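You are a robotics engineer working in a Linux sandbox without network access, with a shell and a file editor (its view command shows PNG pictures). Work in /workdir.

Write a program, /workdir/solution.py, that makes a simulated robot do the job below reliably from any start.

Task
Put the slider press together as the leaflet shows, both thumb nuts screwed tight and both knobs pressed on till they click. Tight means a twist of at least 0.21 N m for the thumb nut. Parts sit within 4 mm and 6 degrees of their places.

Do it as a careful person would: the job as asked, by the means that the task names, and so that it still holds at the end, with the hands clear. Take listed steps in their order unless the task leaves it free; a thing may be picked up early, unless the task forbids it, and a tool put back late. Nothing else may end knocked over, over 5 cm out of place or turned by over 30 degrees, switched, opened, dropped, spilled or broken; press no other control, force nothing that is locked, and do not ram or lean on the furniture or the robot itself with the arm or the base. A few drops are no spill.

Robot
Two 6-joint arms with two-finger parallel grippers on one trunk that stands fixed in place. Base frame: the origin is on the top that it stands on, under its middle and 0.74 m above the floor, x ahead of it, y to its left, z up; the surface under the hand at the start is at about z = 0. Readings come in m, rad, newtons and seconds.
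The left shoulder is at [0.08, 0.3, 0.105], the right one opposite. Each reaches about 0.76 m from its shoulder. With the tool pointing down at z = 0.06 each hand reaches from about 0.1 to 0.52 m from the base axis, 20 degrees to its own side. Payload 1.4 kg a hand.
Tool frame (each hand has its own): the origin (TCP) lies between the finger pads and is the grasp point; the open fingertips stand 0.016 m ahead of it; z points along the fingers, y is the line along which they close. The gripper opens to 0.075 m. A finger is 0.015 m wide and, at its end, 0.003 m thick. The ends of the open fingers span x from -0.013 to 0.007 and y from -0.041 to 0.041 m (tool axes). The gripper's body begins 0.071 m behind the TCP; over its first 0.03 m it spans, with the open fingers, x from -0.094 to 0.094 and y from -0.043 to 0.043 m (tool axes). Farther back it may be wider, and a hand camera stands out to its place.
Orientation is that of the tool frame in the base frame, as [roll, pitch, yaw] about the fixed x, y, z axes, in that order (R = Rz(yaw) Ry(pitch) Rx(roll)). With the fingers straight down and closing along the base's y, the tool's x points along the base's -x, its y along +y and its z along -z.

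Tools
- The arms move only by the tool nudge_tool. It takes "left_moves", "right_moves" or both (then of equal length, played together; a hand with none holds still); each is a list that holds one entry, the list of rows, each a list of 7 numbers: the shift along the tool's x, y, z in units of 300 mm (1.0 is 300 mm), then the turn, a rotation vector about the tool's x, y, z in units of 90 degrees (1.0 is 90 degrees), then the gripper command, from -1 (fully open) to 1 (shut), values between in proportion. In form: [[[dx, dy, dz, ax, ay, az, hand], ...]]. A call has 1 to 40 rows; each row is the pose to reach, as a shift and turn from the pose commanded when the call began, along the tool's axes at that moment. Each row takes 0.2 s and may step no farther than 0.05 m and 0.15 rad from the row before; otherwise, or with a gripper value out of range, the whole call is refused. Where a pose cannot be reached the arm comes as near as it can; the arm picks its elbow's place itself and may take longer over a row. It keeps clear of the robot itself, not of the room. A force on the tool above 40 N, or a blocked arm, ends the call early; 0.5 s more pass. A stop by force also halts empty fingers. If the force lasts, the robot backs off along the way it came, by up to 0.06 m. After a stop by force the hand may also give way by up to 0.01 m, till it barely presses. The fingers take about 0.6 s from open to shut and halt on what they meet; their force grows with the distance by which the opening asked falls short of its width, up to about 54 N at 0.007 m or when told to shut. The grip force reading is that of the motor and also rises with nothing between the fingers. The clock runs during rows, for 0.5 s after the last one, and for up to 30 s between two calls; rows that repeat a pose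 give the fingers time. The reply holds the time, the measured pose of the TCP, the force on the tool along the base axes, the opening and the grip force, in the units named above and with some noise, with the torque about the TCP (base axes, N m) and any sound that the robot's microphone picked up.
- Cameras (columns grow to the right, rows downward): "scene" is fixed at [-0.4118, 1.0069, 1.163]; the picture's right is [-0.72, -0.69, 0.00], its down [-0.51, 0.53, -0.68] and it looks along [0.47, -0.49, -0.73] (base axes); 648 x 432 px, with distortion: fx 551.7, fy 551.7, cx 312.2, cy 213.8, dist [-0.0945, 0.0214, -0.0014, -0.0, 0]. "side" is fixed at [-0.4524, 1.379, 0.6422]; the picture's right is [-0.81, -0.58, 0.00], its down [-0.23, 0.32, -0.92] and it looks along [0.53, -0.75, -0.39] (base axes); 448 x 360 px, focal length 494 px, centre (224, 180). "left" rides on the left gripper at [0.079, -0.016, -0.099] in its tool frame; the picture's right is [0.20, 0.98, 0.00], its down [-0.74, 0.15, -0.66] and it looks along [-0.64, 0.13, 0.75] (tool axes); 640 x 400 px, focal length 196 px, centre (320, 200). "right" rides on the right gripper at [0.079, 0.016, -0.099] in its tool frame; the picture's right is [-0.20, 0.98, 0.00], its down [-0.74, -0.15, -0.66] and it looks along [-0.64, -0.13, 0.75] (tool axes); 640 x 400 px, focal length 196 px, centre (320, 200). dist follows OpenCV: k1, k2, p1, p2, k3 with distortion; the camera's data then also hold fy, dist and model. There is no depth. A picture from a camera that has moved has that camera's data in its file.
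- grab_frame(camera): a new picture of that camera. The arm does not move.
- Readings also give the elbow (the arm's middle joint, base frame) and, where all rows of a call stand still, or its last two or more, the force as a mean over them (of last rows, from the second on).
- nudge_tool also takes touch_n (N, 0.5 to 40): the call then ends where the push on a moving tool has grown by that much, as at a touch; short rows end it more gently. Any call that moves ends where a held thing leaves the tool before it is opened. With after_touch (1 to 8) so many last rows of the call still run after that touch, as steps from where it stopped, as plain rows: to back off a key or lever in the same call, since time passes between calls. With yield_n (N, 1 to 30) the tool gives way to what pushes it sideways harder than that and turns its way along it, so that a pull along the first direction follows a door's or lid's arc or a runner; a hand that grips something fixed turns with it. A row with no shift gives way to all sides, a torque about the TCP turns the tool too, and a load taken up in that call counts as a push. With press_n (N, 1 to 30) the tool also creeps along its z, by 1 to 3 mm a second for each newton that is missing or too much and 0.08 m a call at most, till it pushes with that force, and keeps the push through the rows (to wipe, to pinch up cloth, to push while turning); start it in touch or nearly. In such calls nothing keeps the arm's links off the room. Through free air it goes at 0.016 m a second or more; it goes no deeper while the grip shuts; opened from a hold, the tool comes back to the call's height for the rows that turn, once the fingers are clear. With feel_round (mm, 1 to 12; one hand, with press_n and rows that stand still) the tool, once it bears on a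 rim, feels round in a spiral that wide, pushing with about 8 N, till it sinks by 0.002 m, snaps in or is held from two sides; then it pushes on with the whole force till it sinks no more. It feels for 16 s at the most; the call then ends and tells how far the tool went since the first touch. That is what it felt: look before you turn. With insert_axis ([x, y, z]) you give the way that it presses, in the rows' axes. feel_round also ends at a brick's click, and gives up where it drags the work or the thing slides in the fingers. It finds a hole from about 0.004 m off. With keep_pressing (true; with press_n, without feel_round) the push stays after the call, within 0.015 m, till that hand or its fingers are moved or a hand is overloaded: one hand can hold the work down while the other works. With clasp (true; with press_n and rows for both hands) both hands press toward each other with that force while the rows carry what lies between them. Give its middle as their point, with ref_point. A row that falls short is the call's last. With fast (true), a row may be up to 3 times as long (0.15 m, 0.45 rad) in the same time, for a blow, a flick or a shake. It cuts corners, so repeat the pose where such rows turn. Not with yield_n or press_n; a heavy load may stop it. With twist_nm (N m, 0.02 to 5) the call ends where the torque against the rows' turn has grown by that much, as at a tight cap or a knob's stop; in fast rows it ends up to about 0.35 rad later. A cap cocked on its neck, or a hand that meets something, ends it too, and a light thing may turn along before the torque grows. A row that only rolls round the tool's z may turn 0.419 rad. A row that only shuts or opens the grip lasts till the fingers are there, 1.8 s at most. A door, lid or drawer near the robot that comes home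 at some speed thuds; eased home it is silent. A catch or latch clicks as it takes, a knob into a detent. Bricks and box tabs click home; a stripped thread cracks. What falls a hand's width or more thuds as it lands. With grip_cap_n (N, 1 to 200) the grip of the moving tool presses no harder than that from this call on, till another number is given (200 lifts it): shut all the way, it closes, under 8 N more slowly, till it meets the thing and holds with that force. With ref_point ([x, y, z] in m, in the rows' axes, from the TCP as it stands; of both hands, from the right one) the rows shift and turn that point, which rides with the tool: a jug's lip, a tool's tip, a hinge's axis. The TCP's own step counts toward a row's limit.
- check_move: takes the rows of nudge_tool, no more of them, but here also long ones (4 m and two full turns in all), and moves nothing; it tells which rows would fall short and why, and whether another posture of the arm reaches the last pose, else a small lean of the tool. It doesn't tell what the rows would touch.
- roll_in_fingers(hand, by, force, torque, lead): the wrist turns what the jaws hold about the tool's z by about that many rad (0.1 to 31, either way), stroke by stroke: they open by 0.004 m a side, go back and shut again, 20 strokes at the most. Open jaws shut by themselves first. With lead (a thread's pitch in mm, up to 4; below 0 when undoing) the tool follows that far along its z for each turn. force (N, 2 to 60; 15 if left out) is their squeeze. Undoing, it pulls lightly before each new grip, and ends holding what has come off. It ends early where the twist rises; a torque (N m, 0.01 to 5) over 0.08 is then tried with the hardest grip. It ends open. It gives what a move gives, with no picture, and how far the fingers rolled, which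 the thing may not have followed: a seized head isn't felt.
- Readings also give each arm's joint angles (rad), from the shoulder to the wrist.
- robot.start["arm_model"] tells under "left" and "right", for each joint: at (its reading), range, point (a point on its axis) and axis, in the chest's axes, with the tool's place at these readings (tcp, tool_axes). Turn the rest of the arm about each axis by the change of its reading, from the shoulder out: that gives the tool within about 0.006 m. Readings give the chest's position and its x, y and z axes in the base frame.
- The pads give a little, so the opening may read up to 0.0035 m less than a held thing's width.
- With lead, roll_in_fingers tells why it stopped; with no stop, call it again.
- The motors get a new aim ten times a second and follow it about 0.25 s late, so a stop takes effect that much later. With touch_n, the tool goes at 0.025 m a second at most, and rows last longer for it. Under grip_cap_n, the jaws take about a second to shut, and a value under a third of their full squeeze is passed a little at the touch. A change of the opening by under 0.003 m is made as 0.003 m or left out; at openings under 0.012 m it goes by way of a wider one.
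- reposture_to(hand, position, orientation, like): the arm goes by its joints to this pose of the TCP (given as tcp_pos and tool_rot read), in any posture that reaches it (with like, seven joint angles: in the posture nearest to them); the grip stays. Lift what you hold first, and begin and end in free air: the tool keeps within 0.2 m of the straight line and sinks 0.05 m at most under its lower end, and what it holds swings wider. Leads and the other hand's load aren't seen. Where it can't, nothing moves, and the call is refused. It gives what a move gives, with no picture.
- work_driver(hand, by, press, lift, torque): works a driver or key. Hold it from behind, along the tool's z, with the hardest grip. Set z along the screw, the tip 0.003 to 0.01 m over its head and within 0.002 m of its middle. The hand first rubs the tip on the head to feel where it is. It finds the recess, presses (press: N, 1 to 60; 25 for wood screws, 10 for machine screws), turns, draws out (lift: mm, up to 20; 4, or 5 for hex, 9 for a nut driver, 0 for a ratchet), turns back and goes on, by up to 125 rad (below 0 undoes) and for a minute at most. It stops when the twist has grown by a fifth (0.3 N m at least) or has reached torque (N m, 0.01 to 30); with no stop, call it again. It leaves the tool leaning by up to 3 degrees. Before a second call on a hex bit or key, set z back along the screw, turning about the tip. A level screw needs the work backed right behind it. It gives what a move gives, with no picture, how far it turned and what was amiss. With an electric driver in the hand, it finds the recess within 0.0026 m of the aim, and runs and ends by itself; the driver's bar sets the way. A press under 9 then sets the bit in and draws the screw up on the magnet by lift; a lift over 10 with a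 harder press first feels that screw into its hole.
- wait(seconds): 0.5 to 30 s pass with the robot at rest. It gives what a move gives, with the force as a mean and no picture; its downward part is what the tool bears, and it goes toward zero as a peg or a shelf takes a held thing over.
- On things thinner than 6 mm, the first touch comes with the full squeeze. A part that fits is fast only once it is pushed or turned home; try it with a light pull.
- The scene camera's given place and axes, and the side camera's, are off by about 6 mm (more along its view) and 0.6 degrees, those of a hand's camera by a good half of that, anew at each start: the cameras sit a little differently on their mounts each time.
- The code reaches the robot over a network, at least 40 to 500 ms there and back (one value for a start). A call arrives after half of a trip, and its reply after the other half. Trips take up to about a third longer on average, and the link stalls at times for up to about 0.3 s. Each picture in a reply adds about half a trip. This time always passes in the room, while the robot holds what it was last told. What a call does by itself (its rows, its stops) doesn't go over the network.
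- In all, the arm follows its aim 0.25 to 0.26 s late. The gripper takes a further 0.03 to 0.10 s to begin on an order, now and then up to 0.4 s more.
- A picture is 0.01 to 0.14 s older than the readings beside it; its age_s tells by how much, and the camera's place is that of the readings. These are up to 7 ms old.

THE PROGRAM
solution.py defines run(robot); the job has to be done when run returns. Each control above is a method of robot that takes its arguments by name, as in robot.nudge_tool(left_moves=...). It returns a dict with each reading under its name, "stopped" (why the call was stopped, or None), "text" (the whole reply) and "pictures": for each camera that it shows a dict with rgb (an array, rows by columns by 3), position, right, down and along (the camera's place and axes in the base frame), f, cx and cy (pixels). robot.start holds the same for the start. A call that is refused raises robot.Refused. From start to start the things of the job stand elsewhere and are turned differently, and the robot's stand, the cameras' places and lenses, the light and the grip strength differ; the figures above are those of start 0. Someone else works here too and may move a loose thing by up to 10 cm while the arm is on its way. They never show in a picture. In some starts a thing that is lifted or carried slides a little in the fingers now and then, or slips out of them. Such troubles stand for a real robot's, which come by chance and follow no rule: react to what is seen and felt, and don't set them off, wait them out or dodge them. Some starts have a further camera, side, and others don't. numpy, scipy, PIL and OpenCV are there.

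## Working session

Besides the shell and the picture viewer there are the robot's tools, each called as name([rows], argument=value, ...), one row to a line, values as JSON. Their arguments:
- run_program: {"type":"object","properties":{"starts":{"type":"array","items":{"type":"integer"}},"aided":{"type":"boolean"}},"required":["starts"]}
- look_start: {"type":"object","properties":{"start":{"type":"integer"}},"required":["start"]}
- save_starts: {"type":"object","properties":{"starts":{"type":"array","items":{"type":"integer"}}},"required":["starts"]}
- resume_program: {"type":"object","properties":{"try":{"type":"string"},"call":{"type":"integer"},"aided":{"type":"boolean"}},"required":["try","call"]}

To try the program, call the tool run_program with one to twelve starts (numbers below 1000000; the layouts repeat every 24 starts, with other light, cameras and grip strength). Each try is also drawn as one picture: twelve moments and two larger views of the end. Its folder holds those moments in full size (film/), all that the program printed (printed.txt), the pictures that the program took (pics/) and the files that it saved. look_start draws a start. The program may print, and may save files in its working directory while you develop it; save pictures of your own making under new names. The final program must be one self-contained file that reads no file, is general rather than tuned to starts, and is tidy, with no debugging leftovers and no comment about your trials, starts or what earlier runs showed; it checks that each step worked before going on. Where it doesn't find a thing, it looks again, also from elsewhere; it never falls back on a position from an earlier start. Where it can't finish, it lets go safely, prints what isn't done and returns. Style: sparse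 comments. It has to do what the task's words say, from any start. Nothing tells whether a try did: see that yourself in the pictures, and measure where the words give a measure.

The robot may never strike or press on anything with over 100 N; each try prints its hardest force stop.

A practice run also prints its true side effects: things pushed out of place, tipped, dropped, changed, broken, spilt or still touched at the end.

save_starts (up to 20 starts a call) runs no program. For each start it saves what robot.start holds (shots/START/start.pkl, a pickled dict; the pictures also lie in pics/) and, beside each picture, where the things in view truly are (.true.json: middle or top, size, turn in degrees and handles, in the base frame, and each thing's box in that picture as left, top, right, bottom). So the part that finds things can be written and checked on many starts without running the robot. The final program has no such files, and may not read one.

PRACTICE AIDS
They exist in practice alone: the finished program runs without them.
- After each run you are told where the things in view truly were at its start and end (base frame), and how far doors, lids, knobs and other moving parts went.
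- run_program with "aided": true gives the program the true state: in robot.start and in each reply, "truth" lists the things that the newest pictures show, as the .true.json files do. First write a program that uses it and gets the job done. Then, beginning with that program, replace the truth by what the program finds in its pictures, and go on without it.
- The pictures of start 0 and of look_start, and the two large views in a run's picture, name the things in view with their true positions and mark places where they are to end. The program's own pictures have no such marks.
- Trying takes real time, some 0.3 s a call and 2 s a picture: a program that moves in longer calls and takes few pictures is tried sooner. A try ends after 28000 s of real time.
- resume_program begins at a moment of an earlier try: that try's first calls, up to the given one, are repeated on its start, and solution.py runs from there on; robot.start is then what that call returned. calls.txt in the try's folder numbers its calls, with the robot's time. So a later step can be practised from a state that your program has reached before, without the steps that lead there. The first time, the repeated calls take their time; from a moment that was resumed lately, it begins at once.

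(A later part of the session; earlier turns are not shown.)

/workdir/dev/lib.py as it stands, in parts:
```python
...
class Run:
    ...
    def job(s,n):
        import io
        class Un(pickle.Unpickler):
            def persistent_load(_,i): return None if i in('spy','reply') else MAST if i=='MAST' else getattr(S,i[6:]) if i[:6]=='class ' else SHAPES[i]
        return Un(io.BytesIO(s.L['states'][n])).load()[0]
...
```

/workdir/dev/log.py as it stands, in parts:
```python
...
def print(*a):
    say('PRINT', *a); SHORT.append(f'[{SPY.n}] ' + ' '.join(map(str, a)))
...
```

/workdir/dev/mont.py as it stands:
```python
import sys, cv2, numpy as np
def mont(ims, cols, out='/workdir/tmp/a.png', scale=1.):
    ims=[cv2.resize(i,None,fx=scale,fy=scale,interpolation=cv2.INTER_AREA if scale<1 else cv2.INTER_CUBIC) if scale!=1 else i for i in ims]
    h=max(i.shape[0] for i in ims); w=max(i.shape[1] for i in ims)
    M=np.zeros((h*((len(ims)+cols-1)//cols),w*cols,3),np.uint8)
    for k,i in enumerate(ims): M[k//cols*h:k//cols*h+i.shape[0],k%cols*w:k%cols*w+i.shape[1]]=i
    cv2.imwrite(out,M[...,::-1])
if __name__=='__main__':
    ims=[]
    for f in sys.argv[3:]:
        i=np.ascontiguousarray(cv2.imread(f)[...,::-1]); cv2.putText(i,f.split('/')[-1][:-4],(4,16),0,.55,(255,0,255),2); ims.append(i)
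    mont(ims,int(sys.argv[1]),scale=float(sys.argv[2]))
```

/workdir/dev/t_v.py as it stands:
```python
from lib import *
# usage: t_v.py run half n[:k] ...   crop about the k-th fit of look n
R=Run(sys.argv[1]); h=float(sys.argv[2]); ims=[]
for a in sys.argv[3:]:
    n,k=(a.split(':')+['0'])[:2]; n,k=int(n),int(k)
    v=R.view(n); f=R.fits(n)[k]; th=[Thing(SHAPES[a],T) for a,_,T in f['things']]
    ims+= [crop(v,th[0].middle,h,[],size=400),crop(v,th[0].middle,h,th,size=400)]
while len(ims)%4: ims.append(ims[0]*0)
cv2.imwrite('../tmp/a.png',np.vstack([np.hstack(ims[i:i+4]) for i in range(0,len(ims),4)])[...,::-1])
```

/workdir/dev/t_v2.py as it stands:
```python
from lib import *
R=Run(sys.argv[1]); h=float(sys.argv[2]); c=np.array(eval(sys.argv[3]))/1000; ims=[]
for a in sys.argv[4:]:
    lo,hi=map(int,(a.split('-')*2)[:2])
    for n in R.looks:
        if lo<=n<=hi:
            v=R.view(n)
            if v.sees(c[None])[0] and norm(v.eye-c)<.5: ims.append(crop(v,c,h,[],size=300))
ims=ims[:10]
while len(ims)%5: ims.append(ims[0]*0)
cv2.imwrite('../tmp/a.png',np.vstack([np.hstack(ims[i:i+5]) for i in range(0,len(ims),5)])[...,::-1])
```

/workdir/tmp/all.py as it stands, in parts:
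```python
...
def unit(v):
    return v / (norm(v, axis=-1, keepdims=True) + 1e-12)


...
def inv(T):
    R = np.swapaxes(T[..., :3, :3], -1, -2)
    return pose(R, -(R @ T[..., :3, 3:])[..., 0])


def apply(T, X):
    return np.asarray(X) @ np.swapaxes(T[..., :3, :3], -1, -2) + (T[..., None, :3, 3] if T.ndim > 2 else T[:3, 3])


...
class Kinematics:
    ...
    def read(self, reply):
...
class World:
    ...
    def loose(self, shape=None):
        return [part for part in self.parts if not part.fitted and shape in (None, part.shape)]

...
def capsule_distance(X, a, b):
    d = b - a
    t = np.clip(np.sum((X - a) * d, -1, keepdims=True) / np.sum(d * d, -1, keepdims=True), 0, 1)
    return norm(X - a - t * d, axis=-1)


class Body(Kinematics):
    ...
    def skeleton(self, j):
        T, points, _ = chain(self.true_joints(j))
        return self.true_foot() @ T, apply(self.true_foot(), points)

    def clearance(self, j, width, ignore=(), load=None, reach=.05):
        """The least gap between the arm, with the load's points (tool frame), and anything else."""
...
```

View /workdir/tmp/a.png

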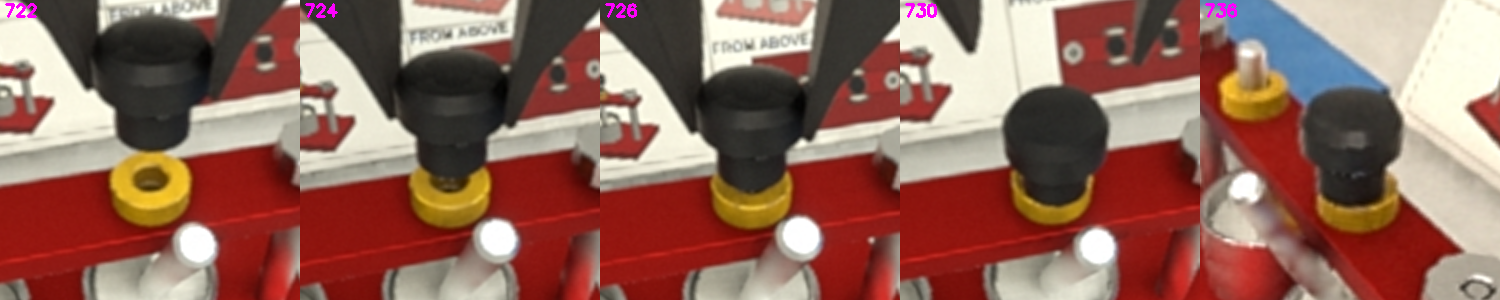

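```bash
cd /workdir; awk '/advance right plunger/{p=1} /advance right thumb/{p=0} p' runs/025_start143/log.txt | grep -v "  part \| settle \|   still .*True\| press \[" | cut -c1-190 | head -70
```

```text
 201   326   444 === advance right plunger
 201   326   444 move left plunger@[232.   14.4  18.8]t0 cost 0.1 steep 8 at [ 0.  0. 70.] open 0.028 cpu 1
 201   326   444 close_on left plunger@[232.   14.4  18.8]t0 cost 0.1 steep 8 at [ 0.  0. 70.] open 0.028
 203   329   447  still plunger True [0.73] [ 0.2  0.2  0.  -0.1 -0.1 -0.1] true-est [ 0.2 -0.3 -1. ] t0
 205   331   448  still plunger True [0.79] [-0.2  0.2  0.  -0.1 -0.  -0.1] true-est [ 0.5 -0.6 -1. ] t0
 211   346   457  grip 0 -> 10.8 54.9
 213   348   459 held [0.85] 0.85 1 [ 0.1 -0.5 -0.7  0.2 -0.4 -0.3] w 10.8
 213   348   459 insert left right plunger
 215   351   463  held [0.78] 0.78 1 [-0.3 -0.1  1.3  0.1  0.4 -0.1] w 10.8
 215   351   463  SIGHT [ -8.4 -38.4 133.7] tilt [-9.6  2.9] true-est [ 0.3 -0.3 -0. ] t10 F [-0.9, -0.2, -1.4]
 217   353   465  held [0.8] 0.8 1 [ 0.3  0.1 -1.1 -0.  -0.5  0.1] w 10.8
 217   353   465  SIGHT [ -0.7 -41.8  74.1] tilt [-0.6  0.3] true-est [ 0.2 -0.4 -1.3] t0 F [-2.0, 0.0, 0.4]
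 221   360   473  held [0.84] 0.84 1 [ 0.1  0.1 -0.5 -0.1 -0.3  0.1] w 10.8
 221   360   474  SIGHT [ -0.8 -42.   64.9] tilt [-0.2  0.3] true-est [ 1.1 -1.3 -2.1] t1 F [1.4, -1.0, -0.4]
 223   364   478  held [0.78] 0.78 1 [-0.   0.   0.6 -0.   0.1  0. ] w 10.8
 223   364   478  SIGHT [ -1.  -42.5  51.4] tilt [0.2 0.1] true-est [ 0.8 -0.6 -0.5] t1 F [-1.7, 0.7, -1.6]
 225   369   486  held [0.53] 0.64 28 [-2.1  0.3  4.7 -0.1  2.   0.3] w 10.8
 225   369   486  SIGHT [  2.3 -42.8  33.9] tilt [ 1.6 -0.5] true-est [-2.8  0.3  3. ] t1 F [2.4, -0.5, 3.2]
 226   371   488  leave left plunger@[357.9 201.9  44.4]t1 right plunger
 227   372   490   grip 20 -> 19.8 0.1
 229   374   492   LOCATE [0.55, 0.62, 0.61, 0.46, 0.48, 0.49, 0.48, 0.52, 0.46, 0.47] [ -0.2 -42.1  36.1] tilt [0.2 0.1] true-est [ 0.  -0.   0.7] t0
 229   374   492 === advance right plunger
 229   374   492 === advance left plunger
 229   374   492 move left plunger@[ 236.3 -125.9   18.3]t0 cost 0.5 steep 15 at [ 0.  0. 70.] open 0.028 cpu 0
 229   374   492 close_on left plunger@[ 236.3 -125.9   18.3]t0 cost 0.5 steep 15 at [ 0.  0. 70.] open 0.028
 231   377   495  still plunger True [0.81] [ 1.   0.2 -0.  -0.2 -0.1 -0. ] true-est [-0.4 -0.3 -0.4] t0
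 233   379   496  still plunger True [0.82] [-0.8 -0.8  0.  -0.2 -0.1 -0. ] true-est [ 0.4  0.4 -0.4] t0
 239   394   505  grip 0 -> 11.0 54.5
 241   396   507 held [0.84] 0.84 1 [ 0.4 -0.3 -0.3  0.1 -0.4 -0.3] w 10.9
 241   396   507 insert left left plunger
 243   402   513  held [0.75] 0.75 1 [ 0.2  0.1 -0.4 -0.1 -0.3  0.2] w 10.9
 243   402   514  SIGHT [-15.3  41.8 137.3] tilt [-0.3 -0.4] true-est [ 0.6 -0.4 -1.4] t1 F [4.9, -0.3, 3.4]
 245   403   515  held [0.8] 0.8 1 [-0.1  0.1  0.3 -0.   0.   0.1] w 11.0
 245   403   515  SIGHT [ 0.7 42.3 72.3] tilt [-0.2 -0.4] true-est [ 0.4  0.  -0.5] t1 F [1.3, -0.9, 2.4]
 250   414   526  held [0.82] 0.82 1 [ 0.1 -0.  -0.2 -0.   0.   0. ] w 10.9
 250   414   526  SIGHT [ 0.1 41.4 65.3] tilt [-0.3  0.1] true-est [ 1.2  0.5 -0.5] t1 F [-0.1, 0.5, -0.5]
 253   419   531  held [0.82] 0.82 1 [ 0.1 -0.  -0.4  0.   0.5 -0. ] w 10.9
 253   419   531  SIGHT [-0.4 41.3 65.7] tilt [0.2 0. ] true-est [ 0.1 -0.3 -0.9] t1 F [0.9, 0.3, -0.2]
 255   422   535  held [0.75] 0.75 1 [-0.3 -0.   0.4 -0.  -0.8  0. ] w 10.9
 255   422   535  SIGHT [ 0.4 41.1 54. ] tilt [-1.  0.] true-est [ 0.5 -0.1 -1.2] t0 F [0.8, -0.8, -1.0]
 257   428   542  held [0.61] 0.61 1 [ 0.8  0.3  0.7 -0.1  1.1  0.3] w 10.9
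 257   428   542  SIGHT [-0.  41.5 37.2] tilt [ 0.6 -0. ] true-est [ 0.5 -0.5 -0.4] t1 F [0.9, 0.0, 1.8]
 258   429   544  leave left plunger@[356.9 285.8  48. ]t0 left plunger
 259   430   545   grip 20 -> 20.0 0.0
 261   432   546   LOCATE [0.84, 0.62, 0.54, 0.49, 0.51, 0.46, 0.48, 0.48, 0.48, 0.4] [-0.  41.9 36.4] tilt [ 0.2 -0.4] true-est [-0.2 -0.5  0.5] t0
 261   432   546 === advance left plunger
 261   432   546 === advance bridge
 261   432   548 move left bridge@[505.3 664.3  12. ]t2 cost 5.3 steep 38 at [ 0.  0. 13.] open 0.052 cpu 2
 261   432   548 close_on left bridge@[505.3 664.3  12. ]t2 cost 5.3 steep 38 at [ 0.  0. 13.] open 0.052
 263   437   551  still bridge True [0.83] [-1.8  1.8 -1.6  0.3  0.2  0.1] true-est [ 0.5 -2.6  3.6] t0
 265   439   553  still bridge True [0.86] [-0.2 -2.2  1.4 -1.1 -1.8  0.1] true-est [ 0.8 -0.5  2.2] t0
 273   462   562  grip 0 -> 35.3 54.8
 275   463   564 held [0.8] 0.8 1 [ 0.5 -0.3 -1.4  0.2 -0.2  0. ] w 35.3
 275   463   564 insert left bridge
 278   472   571  held [0.79] 0.79 1 [-0.   0.1  0.1  0.1  0.1 -0.2] w 35.3
 278   472   571  SIGHT [  0.3   5.2 145.4] tilt [-8.6 -1.6] true-est [ 0.6 -0.1 -0.3] t8 F [4.8, 2.7, -0.8]
 283   484   587  held [0.82] 0.82 1 [ 0.1  0.  -0.1  0.   0.  -0.1] w 35.3
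 283   484   587  SIGHT [ -1.5   0.3 146.6] tilt [-6.8 -0.2] true-est [ 1.2 -0.2 -0.5] t7 F [-0.6, 0.0, -4.0]
 288   494   594  held [0.81] 0.81 1 [-0.1 -0.1  0.1  0.1 -0.   0. ] w 35.3
 288   494   594  SIGHT [ -1.    0.  146.7] tilt [-7.2  0.1] true-est [ 0.8 -0.   0.4] t7 F [-1.2, -0.6, -2.6]
 291   499   598  held [0.81] 0.81 1 [-0. -0.  0.  0.  0. -0.] w 35.3
 291   499   598  SIGHT [ -0.4  -0.1 146.8] tilt [-7.1 -0.1] true-est [1.2 0.1 0.2] t7 F [-0.5, -0.2, -2.2]
 293   502   601  held [0.76] 0.76 1 [ 0.1 -0.  -0.2  0.  -0.1  0. ] w 35.3
 293   502   601  SIGHT [  0.3   0.6 136.8] tilt [-3.4 -0. ] true-est [ 1.  -0.6  0.2] t3 F [-2.8, -0.4, -3.9]
 297   510   606  held [0.77] 0.77 1 [ 0.5  0.  -0.3  0.1  0.1 -0.1] w 35.3
 297   510   606  SIGHT [  0.8   1.5 132.9] tilt [-2.1 -0.2] true-est [ 0.4 -1.5  0.1] t2 F [-1.0, -0.4, -3.8]
 300   515   610  held [0.77] 0.77 1 [ 0.  -0.  -0.   0.1  0.  -0.1] w 35.3
 300   515   610  SIGHT [  0.2   0.4 133. ] tilt [-2.2 -0.2] true-est [ 1.1 -1.4 -0. ] t2 F [-0.8, -0.2, -3.1]
 302   518   618  held [0.75] 0.75 1 [-0.  -0.  -0.   0.1  0.  -0.1] w 35.3
 302   518   618  SIGHT [  1.5   0.1 129.1] tilt [-0.9 -0.1] true-est [ 0.6 -1.1 -0.1] t1 F [6.9, 4.9, 5.6]
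```

```bash
cd /workdir/dev; awk '$1>=302 && $1<=345' ../runs/025_start143/log.txt | grep -v "  part \| settle \|   still .*True\| press \[\| held" | cut -c1-190 | head -24; python3 - <<'E'
from lib import *
R=Run('025_start143')
last=None
for n,l in R.looks.items():
    t=[(np.round(t['centre'],3).tolist(),t['tilt']) for t in l['truth'] if t['name']=='plunger' and .15<t['centre'][1]<.25]
    if n>255 and n<720 and t!=last and t: print(n,t); last=t
E
python3 t_v2.py 025_start143 0.08 356,235,110 261 278 291 293 300 302-320 2>&1 | tail -3
```

```text
 302   518   618  SIGHT [  1.5   0.1 129.1] tilt [-0.9 -0.1] true-est [ 0.6 -1.1 -0.1] t1 F [6.9, 4.9, 5.6]
 305   524   623  SIGHT [  0.2  -0.2 132.5] tilt [-2.3 -0.1] true-est [ 1.  -0.8 -0.5] t3 F [0.3, 0.1, -2.9]
 307   528   630  SIGHT [  1.4  -0.5 129.5] tilt [-0.9  0.1] true-est [ 0.6 -1.5 -0.5] t1 F [1.0, 0.5, 1.2]
 312   540   640  SIGHT [  0.5   0.2 131.7] tilt [-2.2 -0.2] true-est [ 0.8 -1.2  0.3] t3 F [-1.6, -0.2, -4.0]
 314   543   646  SIGHT [  0.6   0.  129. ] tilt [-0.5  0.1] true-est [ 0.4 -1.   0. ] t1 F [0.9, 1.1, 2.7]
 317   549   657  SIGHT [ -1.4   0.2 132.5] tilt [-2.4 -0.1] true-est [ 0.6 -1.1 -0.5] t3 F [-0.7, -0.1, -3.2]
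 319   553   666  SIGHT [  0.2   0.5 122.6] tilt [-0.  -0.1] true-est [-0.2 -1.5 -0.6] t1 F [-0.4, 0.6, -2.3]
 321   559   681  SIGHT [  0.   -0.6 103.8] tilt [-1.1 -0.2] true-est [ 0.1 -0.4 -0.8] t2 F [0.6, 0.1, -1.4]
 322   560   683  leave left bridge@[356.5 245.2 109.9]t0 bridge
 323   561   685   grip 44 -> 44.3 0.1
 325   563   686   LOCATE [0.97, 0.77, 0.78, 0.69, 0.44, 0.29, 0.37, 0.38, 0.32, 0.24, 0.22, 0.22, 0.17, 0.25, 0.25, 0.33] [  0.4   0.8 104.6] tilt [ 0.6 -0.7] true-est [ 0.5 -1.7 -1.6] t0
 325   563   686 === advance bridge
 325   563   686 === advance right thumb nut
 325   563   688 move left thumb nut@[343.7 -22.   17. ]t0 cost 0.5 steep 15 at [ 0.   0.  10.5] open 0.045 cpu 1
 325   563   688 close_on left thumb nut@[343.7 -22.   17. ]t0 cost 0.5 steep 15 at [ 0.   0.  10.5] open 0.045
 327   567   690  still thumb nut True [0.77] [ 0.2  0.2  0.  -0.  -0.  -0. ] true-est [-0.4  0.1  1.2] t0
 329   569   691  still thumb nut True [0.63] [-0.9  0.5 -0.1 -0.  -0.  -0. ] true-est [ 0.5 -0.4  1.2] t0
 335   584   699  grip 0 -> 28.3 54.8
 337   586   701 insert left right thumb nut
 339   589   704  SIGHT [  -2.4 -106.2  138.5] tilt [0.4 0.4] true-est [ 0.4 -0.9 -0.1] t2 F [-6.9, 2.2, -6.1]
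 344   600   714  SIGHT [  -0.2 -105.   132.9] tilt [ 0.4 -0.2] true-est [ 0.1 -1.  -0.5] t2 F [0.5, 0.8, -2.1]
257 [([0.358, 0.208, 0.09], 0)]
278 [([0.347, 0.204, 0.094], 14)]
283 [([0.345, 0.205, 0.095], 16)]
300 [([0.345, 0.204, 0.095], 16)]
305 [([0.345, 0.204, 0.095], 17)]
307 [([0.345, 0.204, 0.095], 16)]
314 [([0.345, 0.204, 0.095], 17)]
317 [([0.344, 0.205, 0.095], 17)]
319 [([0.343, 0.205, 0.095], 18)]
321 [([0.338, 0.206, 0.095], 25)]
```

View /workdir/tmp/a.png

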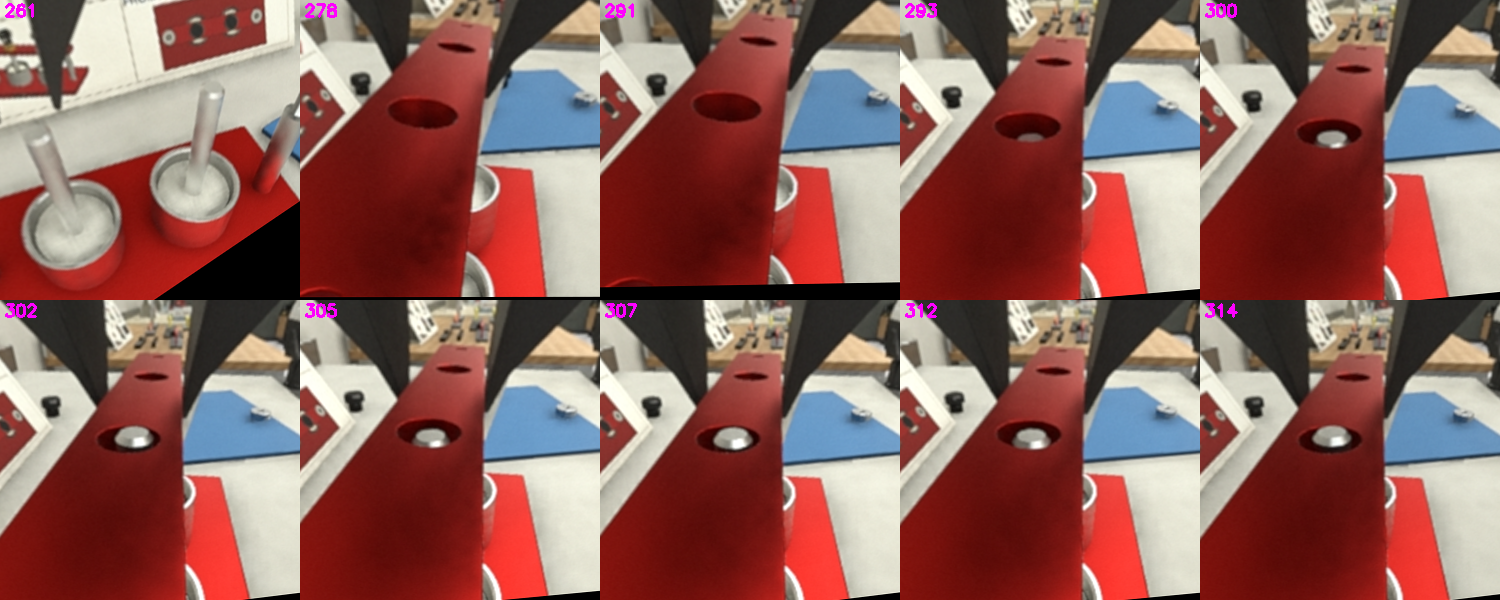

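```bash
cd /workdir; for r in runs/025_*; do awk '/insert .* bridge/{p=1} p&&/SIGHT/{print substr($0,20,130); exit}' $r/log.txt; done; echo; awk '/advance left thumb/{p=1} p' runs/025_start141/log.txt | grep -v "  part \| settle \| press \[" | cut -c1-170 | head -60
```

```text
IGHT [ -1.7   6.  147.1] tilt [-8.3 -1. ] true-est [-0.4 -1.9 -1.1] t8 F [-2.8, -1.2, -4.8]
IGHT [ -3.3   0.9 144.9] tilt [-8.5  1.1] true-est [ 0.2  1.  -0.9] t9 F [5.1, 1.4, 1.7]
IGHT [ -3.    1.9 150.4] tilt [-8.7 -0.5] true-est [-0.1  1.1 -0.3] t9 F [5.3, 2.3, 0.3]
IGHT [ -1.6   8.8 142.7] tilt [-8.4 -1.9] true-est [-0.6 -1.6 -0.7] t9 F [8.5, -10.1, 3.8]
IGHT [ -5.1   0.7 149.5] tilt [-8.7 -0.6] true-est [-0.   0.4 -0.4] t9 F [-6.6, 0.9, -7.8]
IGHT [ -2.5   4.1 147. ] tilt [-8.9 -2.8] true-est [0.4 0.2 1.1] t10 F [0.1, 0.9, -1.7]
IGHT [ -3.6   3.  143. ] tilt [-8.5 -1. ] true-est [0.5 0.1 0.1] t9 F [-2.7, 4.4, -5.4]
IGHT [ -4.7   6.8 144.1] tilt [-8.4 -2.4] true-est [-0.5 -0.5 -0. ] t8 F [0.6, 1.8, -2.7]
IGHT [ -3.4   4.3 147. ] tilt [-8.3 -0.8] true-est [ 1.2 -1.2 -0.9] t8 F [6.2, 1.8, 2.2]
IGHT [  0.3   5.2 145.4] tilt [-8.6 -1.6] true-est [ 0.6 -0.1 -0.3] t8 F [4.8, 2.7, -0.8]

 447   864  1133 === advance left thumb nut
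 447   864  1133 move left thumb nut@[ 234.1 -210.    11.1]t40 cost 1.9 steep 13 at [ 0.   0.  10.5] open 0.045 cpu 0
 447   864  1133 close_on left thumb nut@[ 234.1 -210.    11.1]t40 cost 1.9 steep 13 at [ 0.   0.  10.5] open 0.045
 450   870  1137  still thumb nut True [0.72] [-2.2 -1.5  0.9 -0.5  0.5 -0.5] true-est [1.7 1.1 1.7] t41
 456   886  1145  grip 0 -> 28.8 55.8
 458   887  1146 held [0.67] 0.67 1 [ 0.4  0.   0.1  0.   2.1 -0.1] w 28.8
 458   887  1146 insert left left thumb nut
 461   895  1154  held [0.67] 0.67 1 [ 1.4 -0.  -1.2 -0.  -0.2  0.1] w 28.8
 461   895  1154  SIGHT [ -2.8 105.4 138.7] tilt [ 0.4 -0.6] true-est [-1.3  0.7  0.8] t1 F [4.8, -0.5, 1.3]
 466   906  1164  held [0.6] 0.6 1 [ 1.  -0.  -1.6  0.   0.6 -0. ] w 28.8
 466   906  1164  SIGHT [ -2.2 107.5 133.1] tilt [0.7 0.1] true-est [ 0.1 -0.6  0.3] t0 F [-1.6, 0.2, 0.0]
 470   914  1171  held [0.65] 0.65 1 [ 0.6 -0.  -0.6 -0.   0.1  0. ] w 28.8
 470   914  1171  SIGHT [ -0.7 105.3 133.2] tilt [ 0.1 -0.1] true-est [ 0.7 -0.3  0.3] t1 F [0.5, -0.4, -1.1]
 473   918  1175  held [0.7] 0.7 1 [ 0.4 -0.1 -0.5 -0.   0.3  0.1] w 28.8
 473   918  1175  SIGHT [ -0.9 105.8 133. ] tilt [ 0.4 -0. ] true-est [ 1.8  0.2 -0.5] t1 F [-0.7, 0.6, -1.3]
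 475   922  1182  held [0.69] 0.69 1 [ 0.5  0.  -0.6 -0.   0.4  0.2] w 28.8
 475   922  1182  SIGHT [ -1.2 106.7 128.3] tilt [-0.2 -0.2] true-est [ 2.2  0.3 -0.9] t1 F [-2.1, -0.2, 3.8]
 478   926  1188  held [0.74] 0.74 1 [ 1.3 -0.1 -1.6  0.   0.6 -0.2] w 28.8
 478   926  1188  SIGHT [ -2.2 106.6 133.5] tilt [0.7 0.1] true-est [ 4.1 -0.6 -1.1] t1 F [0.8, 0.4, -1.1]
 482   934  1195  held [0.67] 0.67 1 [ 0.1 -0.  -0.2 -0.  -0.3  0. ] w 28.8
 482   934  1195  SIGHT [  0.3 105.3 133.1] tilt [-0.3  0. ] true-est [ 3.8 -0.3 -1.6] t2 F [0.4, -0.2, -0.4]
 484   938  1203  held [0.78] 0.78 1 [ 0.5 -0.1 -0.6 -0.   1.  -0.2] w 28.8
 484   938  1203  SIGHT [  1.  106.2 130.7] tilt [-0.4  0.3] true-est [ 5.1 -0.2 -1.2] t3 F [-1.8, 0.8, 2.8]
 488   946  1211  held [0.74] 0.74 1 [ 0.2 -0.1 -0.2 -0.  -0.  -0.1] w 28.8
 488   946  1211  SIGHT [  0.5 105.5 132.7] tilt [0.1 0.2] true-est [ 5.5 -0.5 -1.3] t2 F [-0.7, 0.2, -1.8]
 490   949  1218  held [0.75] 0.75 1 [ 0.6  0.  -0.9 -0.  -0.1  0.1] w 28.8
 490   949  1218  SIGHT [  1.7 106.  131.1] tilt [-1.8  0.4] true-est [ 6.5 -1.1 -1.7] t4 F [-4.4, 1.7, 1.4]
 493   954  1224  held [0.79] 0.79 1 [ 0.2  0.  -0.2 -0.   0.3  0.1] w 28.8
 493   954  1225  SIGHT [ -1.9 105.8 132.1] tilt [0.3 0. ] true-est [ 5.8 -0.8 -1.7] t2 F [-1.5, 0.2, -1.8]
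 495   958  1232  held [0.74] 0.74 1 [-0.1 -0.1  0.1  0.  -0.2 -0.1] w 28.8
 495   958  1232  SIGHT [  0.9 105.4 131.2] tilt [-1.8  0.5] true-est [ 6.3 -0.4 -1.7] t4 F [-2.4, 1.0, 3.5]
 498   963  1238  held [0.79] 0.79 1 [ 0.7 -0.  -0.6 -0.   0.8  0. ] w 28.8
 498   963  1238  SIGHT [ -1.1 106.9 132.7] tilt [ 0.8 -0. ] true-est [ 7.  -0.9 -2.3] t2 F [-3.2, 0.2, -2.9]
 502   970  1248  held [0.64] 0.64 1 [ 0.4 -0.  -0.7 -0.  -0.1 -0. ] w 28.8
 502   970  1248  SIGHT [ -1.4 106.9 133. ] tilt [-0.   0.2] true-est [ 7.4 -1.  -2.6] t3 F [-0.5, 0.2, -1.5]
 505   974  1252  held [0.62] 0.62 1 [ 0.4 -0.  -0.5 -0.   0.1  0.1] w 28.8
 505   974  1252  SIGHT [ -0.8 107.5 133.4] tilt [ 0.1 -0. ] true-est [ 7.8 -0.5 -2. ] t3 F [-0.3, 0.2, -0.9]
 507   978  1259  held [0.72] 0.72 1 [ 0.  -0.1 -0.1 -0.   0.1 -0. ] w 28.8
 507   978  1260  SIGHT [  2.7 106.1 128.3] tilt [-1.4  0.4] true-est [ 8.5 -1.1 -1.8] t4 F [-0.5, 0.7, 1.0]
 510   983  1266  held [0.66] 0.66 1 [-0.1  0.   0.1 -0.   0.   0.1] w 28.8
 510   983  1266  SIGHT [ -0.5 104.6 133.3] tilt [0. 0.] true-est [ 8.5 -0.6 -2.9] t3 F [1.6, 0.0, 0.9]
 512   987  1273  held [0.77] 0.77 1 [ 0.   0.  -0.1  0.   0.3 -0.1] w 28.8
 512   987  1273  SIGHT [  2.6 104.  128.2] tilt [-1.   0.4] true-est [ 8.5 -1.1 -2.7] t4 F [-1.7, 0.0, 3.0]
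 512   987  1273 PRINT left thumb nut: the thumb nut hangs up
 512   987  1273 recover Trouble('the thumb nut hangs up') left thumb nut
 513   988  1276  put_down left 
 513   988  1276 PRINT Stopped: there is no room to lay the thumb nut down.
 513   988  1276 finish
 514   990  1277  put_down left 
 514   990  1278  PRINT there is no room to lay the thumb nut down
 515   994  1282 PRINT Not done: left thumb nut, right bush, left bush, right knob, left knob.
```

```bash
cd /workdir/dev; python3 t_v.py 025_start141 0.028 458:0 466:0 478:0 493:0 510:0 450:0
```

```text
(no output)
```

View /workdir/tmp/a.png

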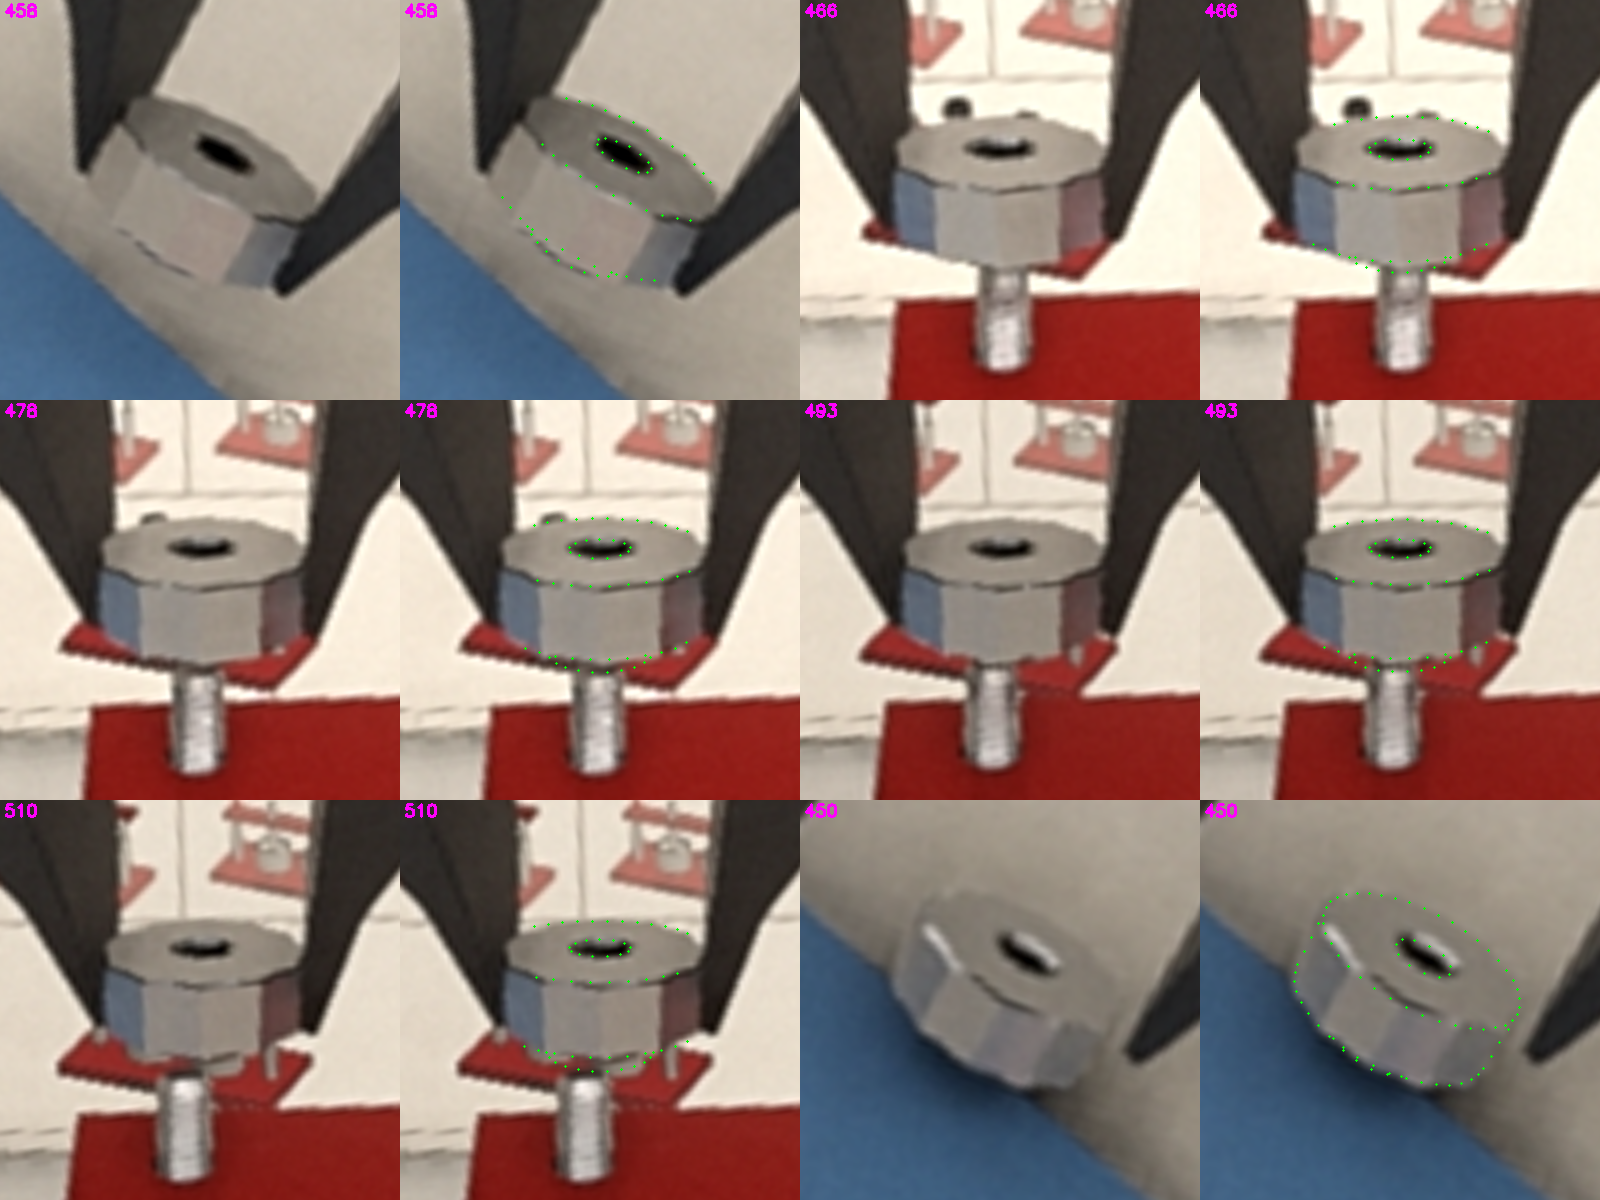

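```bash
cd /workdir; awk '$1>=680 && $1<=770' runs/025_start142/log.txt | grep -v "  part \| settle \| press \[" | cut -c1-170 | head -48; echo; awk '$1>=700 && $1<=760' runs/025_start136/log.txt | grep -v "  part \| settle " | cut -c1-200 | head -40
```

```text
 681  1314  1723  still bush True [0.64] [ 0.  -0.7 -0.5 -0.   0.  -0. ] true-est [2.8 0.8 1.5] t0
 685  1323  1729  grip 0 -> 26.6 56.9
 687  1325  1731 held [0.79] 0.79 1 [-0.3 -0.2  1.8 -0.   1.5  0.3] w 26.6
 687  1325  1731 insert left left bush
 689  1329  1736  held [0.77] 0.77 1 [-0.2  0.   0.4 -0.   0.5  0.1] w 26.6
 689  1329  1736  SIGHT [  1.2  43.3 152.2] tilt [ 0.9 -0. ] true-est [-0.4 -0.3 -0.2] t1 F [4.4, 0.3, 4.4]
 692  1334  1741  held [0.72] 0.72 1 [ 0.3 -0.  -0.4  0.  -0.  -0.1] w 26.6
 692  1334  1741  SIGHT [ -1.3  40.9 147.1] tilt [0.2 0.1] true-est [ 0.3  0.1 -0.1] t2 F [-0.3, 0.5, 1.0]
 696  1342  1748  held [0.71] 0.71 1 [ 0.2  0.  -0.1 -0.   0.2  0. ] w 26.6
 696  1342  1749  SIGHT [ -0.7  41.4 147.2] tilt [0.3 0.1] true-est [ 0.7 -0.4 -0.2] t2 F [-0.4, 0.5, -1.8]
 698  1346  1756  held [0.77] 0.77 1 [-0.5 -0.   0.5  0.  -0.4 -0.2] w 26.6
 698  1346  1756  SIGHT [ -0.3  41.7 135. ] tilt [-0.5 -0.3] true-est [ 0.4 -0.7  0. ] t2 F [0.1, -0.4, 1.2]
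 700  1353  1772  held [0.79] 0.79 1 [ 0.8 -0.1 -1.1  0.   0.2  0. ] w 26.6
 700  1353  1772  SIGHT [ -1.2  41.7 112. ] tilt [ 0.  -0.2] true-est [ 1.2  0.3 -0. ] t2 F [-1.8, 0.2, -0.9]
 701  1354  1773  leave left bush@[338.7 293.5 126.8]t0 left bush
 702  1355  1774   grip 36 -> 35.5 0.1
 704  1357  1776   LOCATE [0.73, 0.44, 0.77, 0.77, 0.3, 0.47, 0.4, 0.32, 0.34, 0.21, 0.31, 0.26, 0.29, 0.31, 0.26, 0.21, 0.23] [  0.2  41.6 103.5] tilt [ 0.4 -0.1] true-e
 704  1357  1776 === advance left bush
 704  1357  1776 press_home left bush
 704  1357  1776  close_on left bush@[340.5 294.3 117.4]t0 cost 0.0 steep 8 at [ 0.  0. 22.] open 0.036
 706  1359  1778   still bush True [0.75] [-0.9  0.3  0.1  0.  -0.  -0. ] true-est [ 0.7  0.1 -0.6] t0
 708  1360  1779   still bush True [0.73] [-0.2 -1.   0.2  0.  -0.1 -0. ] true-est [ 0.9  1.1 -0.7] t0
 712  1370  1784   grip 0 -> 26.6 57.1
 713  1370  1785  held [0.78] 0.78 1 [ 0.1 -0.1  0.3  0.  -0.  -0. ] w 26.6
 713  1370  1785  SIGHT [  0.1  41.3 103.6] tilt [ 0.2 -0.3] true-est [-0.2 -0.3  0.4] t0 F [-1.8, 0.0, -0.2]
 715  1375  1797  bear 8 None F [0.2, -0.9, 7.2] [ -1.6  41.4 102.2] tilt [-0.2  0.3]
 716  1378  1804  bear 14 None F [1.2, -0.3, 13.3] [ -1.9  41.4 101.3] tilt [0.  0.2]
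 717  1380  1811  bear 20 None F [0.5, -0.4, 19.3] [ -2.2  41.5 100.2] tilt [0.2 0.2]
 718  1382  1818  bear 25 None F [-0.9, -0.6, 23.1] [-4.4 41.5 98.2] tilt [0.4 0.2]
 719  1384  1821  bear 25 None F [0.2, -1.1, 24.5] [-4.  41.4 97.8] tilt [0.4 0.2]
 720  1388  1831  leave left bush@[339.2 294.4 117.1]t0 left bush
 721  1389  1833   grip 36 -> 35.5 0.1
 723  1390  1834   LOCATE [0.9, 0.76, 0.73, 0.75, 0.76, 0.38, 0.34, 0.31, 0.21, 0.18, 0.18, 0.13, 0.18, 0.13, 0.11, 0.16, 0.16] [ -1.1  41.4 106.3] tilt [-1.2 -0.7] true-
 723  1390  1834 PRINT left bush: the bush has not gone home
 723  1390  1834 recover Trouble('the bush has not gone home') left bush
 723  1390  1834 === advance left bush
 723  1390  1834 press_home left bush
 723  1390  1834  close_on left bush@[339.1 294.1 120.3]t0 cost 0.0 steep 8 at [ 0.  0. 22.] open 0.036
 725  1392  1836   still bush True [0.79] [-0.5 -0.4  0.1  0.  -0.   0. ] true-est [ 1.7  1.  -3.4] t0
 727  1394  1837   still bush True [0.77] [-0.6 -0.3  0.   0.  -0.  -0. ] true-est [ 2.3  1.3 -3.4] t0
 731  1403  1843   grip 0 -> 26.6 56.4
 732  1403  1844  held [0.77] 0.77 1 [-0.3 -0.2  2.   0.   0.2 -0.1] w 26.6
 732  1403  1844  SIGHT [ -0.8  41.5 104.4] tilt [ 0.6 -0.3] true-est [ 0.7 -0.4 -1.4] t0 F [1.2, 0.3, 1.6]
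 734  1408  1857  bear 8 None F [-0.5, 0.0, 5.5] [ -2.3  41.9 103.1] tilt [-0.2  0.2]
 735  1411  1865  bear 14 None F [-1.5, 0.6, 12.2] [ -2.7  41.9 102.1] tilt [0.1 0.1]
 736  1413  1872  bear 20 None F [0.1, -0.1, 18.4] [ -3.3  41.7 101.3] tilt [0.3 0.1]
 737  1416  1879  bear 25 None F [-1.4, -0.1, 22.0] [-5.4 41.6 99.2] tilt [0.6 0.1]
 738  1417  1883  bear 25 None F [1.0, 0.0, 24.0] [-5.1 41.5 98.9] tilt [0.6 0.1]

 703  1391  1758   now bush@[243.5 486.    7.8]t180 0.89 true-est [-0.7 -0.6  0.2] t180
 703  1391  1758   now bush@[327.4 233.1  21.2]t69 0.82 true-est [-0.4 -0.3  0.9] t70
 703  1391  1758   missing []
 703  1391  1758 === advance left bush
 703  1391  1759 move left bush@[327.4 233.1  21.2]t69 cost 1.6 steep 39 at [ 0.  0. 19.] open 0.043 cpu 1
 703  1391  1759 close_on left bush@[327.4 233.1  21.2]t69 cost 1.6 steep 39 at [ 0.  0. 19.] open 0.043
 706  1401  1764  still bush True [0.65] [-0.5  2.4  1.2  1.7 -0.3  0.8] true-est [-0.  -2.5 -0. ] t70
 707  1403  1767  !! nudge_tool None {'the left forearm leant on something, up to 16 N': ''}
 708  1403  1767  still bush True [0.74] [-0.6  0.7  1.6  0.5  0.1  0.5] true-est [ 0.5 -3.2 -1.5] t70
 709  1406  1775  !! nudge_tool None {'the left forearm leant on something, up to 15 N': ''}
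 710  1409  1783  !! nudge_tool None {'the left forearm leant on something, up to 22 N': ''}
 711  1412  1791  !! nudge_tool None {'the left forearm leant on something, up to 25 N': ''}
 712  1414  1794  !! nudge_tool stopped in row 4 (left hand): the arm was blocked (forearm on something outside); the commanded pose is now the measured one {'the left forearm leant on something, up t
 712  1414  1794 PRINT left bush: the left hand was stopped: stopped in row 4 (left hand): the arm was blocked (forearm on something outside); the commanded pose is now the measured one
 712  1414  1794 recover Trouble('the left hand was stopped: stopped in row 4 (left hand): the arm was blocked (forearm on something outside); the commanded pose is now the measured one') left bush
 713  1416  1796  !! nudge_tool None {'hardest press of base, trunk or arm so far': '36 N', 'stops so far': 1}
 713  1416  1796 === advance left bush
 713  1416  1797 move left bush@[326.5 235.9  23.5]t71 cost 1.7 steep 41 at [ 0.  0. 19.] open 0.043 cpu 1
 713  1416  1797 close_on left bush@[326.5 235.9  23.5]t71 cost 1.7 steep 41 at [ 0.  0. 19.] open 0.043
 714  1419  1798  !! nudge_tool None {'hardest press of base, trunk or arm so far': '36 N', 'stops so far': 1}
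 715  1419  1799  still bush True [0.75] [-0.3 -0.7  0.7  0.6 -0.1  0.4] true-est [ 0.7 -2.4 -2. ] t70
 716  1422  1801  !! nudge_tool None {'the left forearm leant on something, up to 12 N': '', 'hardest press of base, trunk or arm so far': '36 N', 'stops so far': 1}
 717  1422  1802  still bush True [0.73] [-1.2  0.9  0.  -0.6  0.4  0.7] true-est [ 1.8 -3.4 -2.2] t70
 718  1425  1809  !! nudge_tool None {'the left forearm leant on something, up to 12 N': '', 'hardest press of base, trunk or arm so far': '36 N', 'stops so far': 1}
 719  1428  1816  !! nudge_tool None {'the left forearm leant on something, up to 14 N': '', 'hardest press of base, trunk or arm so far': '36 N', 'stops so far': 1}
 720  1431  1824  !! nudge_tool None {'the left forearm leant on something, up to 19 N': '', 'hardest press of base, trunk or arm so far': '36 N', 'stops so far': 1}
 721  1433  1829  !! nudge_tool stopped in row 4 (left hand): the arm was blocked (forearm on something outside); the commanded pose is now the measured one {'the left forearm leant on something, up t
 721  1433  1829 PRINT left bush: the left hand was stopped: stopped in row 4 (left hand): the arm was blocked (forearm on something outside); the commanded pose is now the measured one
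 721  1433  1829 recover Trouble('the left hand was stopped: stopped in row 4 (left hand): the arm was blocked (forearm on something outside); the commanded pose is now the measured one') left bush
 722  1435  1830  !! nudge_tool None {'hardest press of base, trunk or arm so far': '36 N', 'stops so far': 2}
 722  1435  1830 === advance left bush
 722  1435  1831 move left bush@[325.2 236.1  24.2]t71 cost 1.7 steep 41 at [ 0.  0. 19.] open 0.043 cpu 1
 722  1435  1831 close_on left bush@[325.2 236.1  24.2]t71 cost 1.7 steep 41 at [ 0.  0. 19.] open 0.043
 723  1437  1832  !! nudge_tool None {'hardest press of base, trunk or arm so far': '36 N', 'stops so far': 2}
 724  1437  1832  still bush True [0.71] [ 1.  -1.5  0.7  0.6 -0.4 -0.6] true-est [ 0.9 -1.9 -2.7] t70
 725  1440  1835  !! nudge_tool None {'the left forearm leant on something, up to 23 N': '', 'hardest press of base, trunk or arm so far': '36 N', 'stops so far': 2}
 726  1440  1835  still bush True [0.77] [ 0.6  1.3 -0.3 -0.4  0.3  0.3] true-est [ 0.3 -3.1 -2.5] t70
 727  1443  1842  !! nudge_tool None {'the left forearm leant on something, up to 23 N': '', 'hardest press of base, trunk or arm so far': '36 N', 'stops so far': 2}
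 728  1446  1851  !! nudge_tool None {'the left forearm leant on something, up to 28 N': '', 'hardest press of base, trunk or arm so far': '36 N', 'stops so far': 2}
 729  1449  1860  !! nudge_tool None {'the left forearm leant on something, up to 29 N': '', 'hardest press of base, trunk or arm so far': '36 N', 'stops so far': 2}
```

```bash
cd /workdir/dev; cat > t_hit.py <<'E'
from lib import *
R=Run(sys.argv[1]); J=R.job(int(sys.argv[2])); W=J.world; name=sys.argv[3]; a=J.arms[name=='right']
for n,nm,kw,r in R.L['calls']:
    if int(sys.argv[4])<=n<=int(sys.argv[5]) and nm=='nudge_tool':
        a.read({k:np.float64(v) if k.startswith(name) else v for k,v in r.items()}); T,P=a.skeleton(a.j)
        print(n,'j',a.j,'clear',1e3*a.clearance(a.j,a.width,W.loose()),[k for k in r if 'leant' in k])
        if n==int(sys.argv[5]):
            print(T,P*1e3)
            for t in W.things:
                X=apply(t.T,t.shape.hull)
                for k,l in ((1,'upper'),(2,'fore'),(3,'wrist')):
                    d=capsule_distance(X,P[k],P[k+1]); i=d.argmin()
                    if d[i]<.1:
                        z=unit(P[k+1]-P[k]); y=np.r_[-np.sin(a.j[0]),np.cos(a.j[0]),0]; x=np.cross(y,z)
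                        print(t.shape.name,l,round(d[i]*1e3),'link frame',1e3*np.array([x,y,z])@(X[i]-P[k]),'tool',1e3*apply(inv(T),X[i]))
E
python3 t_hit.py 025_start136 703 left 704 712; grep -l "leant" ../runs/0*/log.txt; grep -h -o "'the [a-z ]* leant on [^']*'\|'hardest[^,]*" ../runs/02[345]*/log.txt | sed 's/[0-9]* N//' | sort | uniq -c; cat ../runs/025_start136/printed.txt | head -0; ls ../runs/025_start136/film
```

```text
704 j [-0.63  0.15  1.47  1.42  0.17 -0.19] clear [75.96] []
705 j [-1.01  0.25  1.73  1.47  0.57 -0.75] clear [40.21] []
707 j [-0.78  0.32  1.95  1.19  0.57 -1.07] clear [17.36] ['the left forearm leant on something, up to 16 N']
709 j [-0.78  0.33  1.95  1.19  0.58 -1.06] clear [17.12] ['the left forearm leant on something, up to 15 N']
710 j [-0.78  0.33  1.95  1.18  0.58 -1.06] clear [16.53] ['the left forearm leant on something, up to 22 N']
711 j [-0.78  0.33  1.95  1.19  0.58 -1.06] clear [16.48] ['the left forearm leant on something, up to 25 N']
712 j [-0.78  0.32  1.95  1.2   0.58 -1.06] clear [19.34] ['the left forearm leant on something, up to 46 N']
[[ 0.27  0.94  0.22  0.32]
 [ 0.7  -0.35  0.62  0.22]
 [ 0.66 -0.02 -0.75  0.08]
 [ 0.    0.    0.    1.  ]] [[ 60.22 299.4    0.11]
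 [ 71.6  285.45 105.47]
 [126.24 224.49 356.46]
 [285.53  66.77 241.31]
 [267.81  86.25 172.15]
 [267.81  86.25 172.15]]
post wrist 95 link frame [-85.76  38.97  89.82] tool [ -70.06   84.45 -131.82]
bridge wrist 87 link frame [-69.3   39.95 109.46] tool [ -70.92   64.73 -115.46]
thumb nut wrist 83 link frame [-74.11  35.17  91.4 ] tool [ -67.5    72.38 -132.75]
../runs/025_start136/log.txt
    253 'hardest press of base
     27 'the left forearm leant on something, up to '
00_0s.png
01_49s.png
02_129s.png
03_212s.png
04_335s.png
05_514s.png
06_708s.png
07_925s.png
08_1140s.png
09_1414s.png
10_1745s.png
11_2093s.png
```

```bash
cd /workdir; python3 -c "
import cv2
a=cv2.imread('runs/025_start136/film/09_1414s.png'); print(a.shape)
cv2.imwrite('tmp/a.png',cv2.resize(a,None,fx=2,fy=2,interpolation=cv2.INTER_CUBIC))"
```

```text
(400, 640, 3)
```

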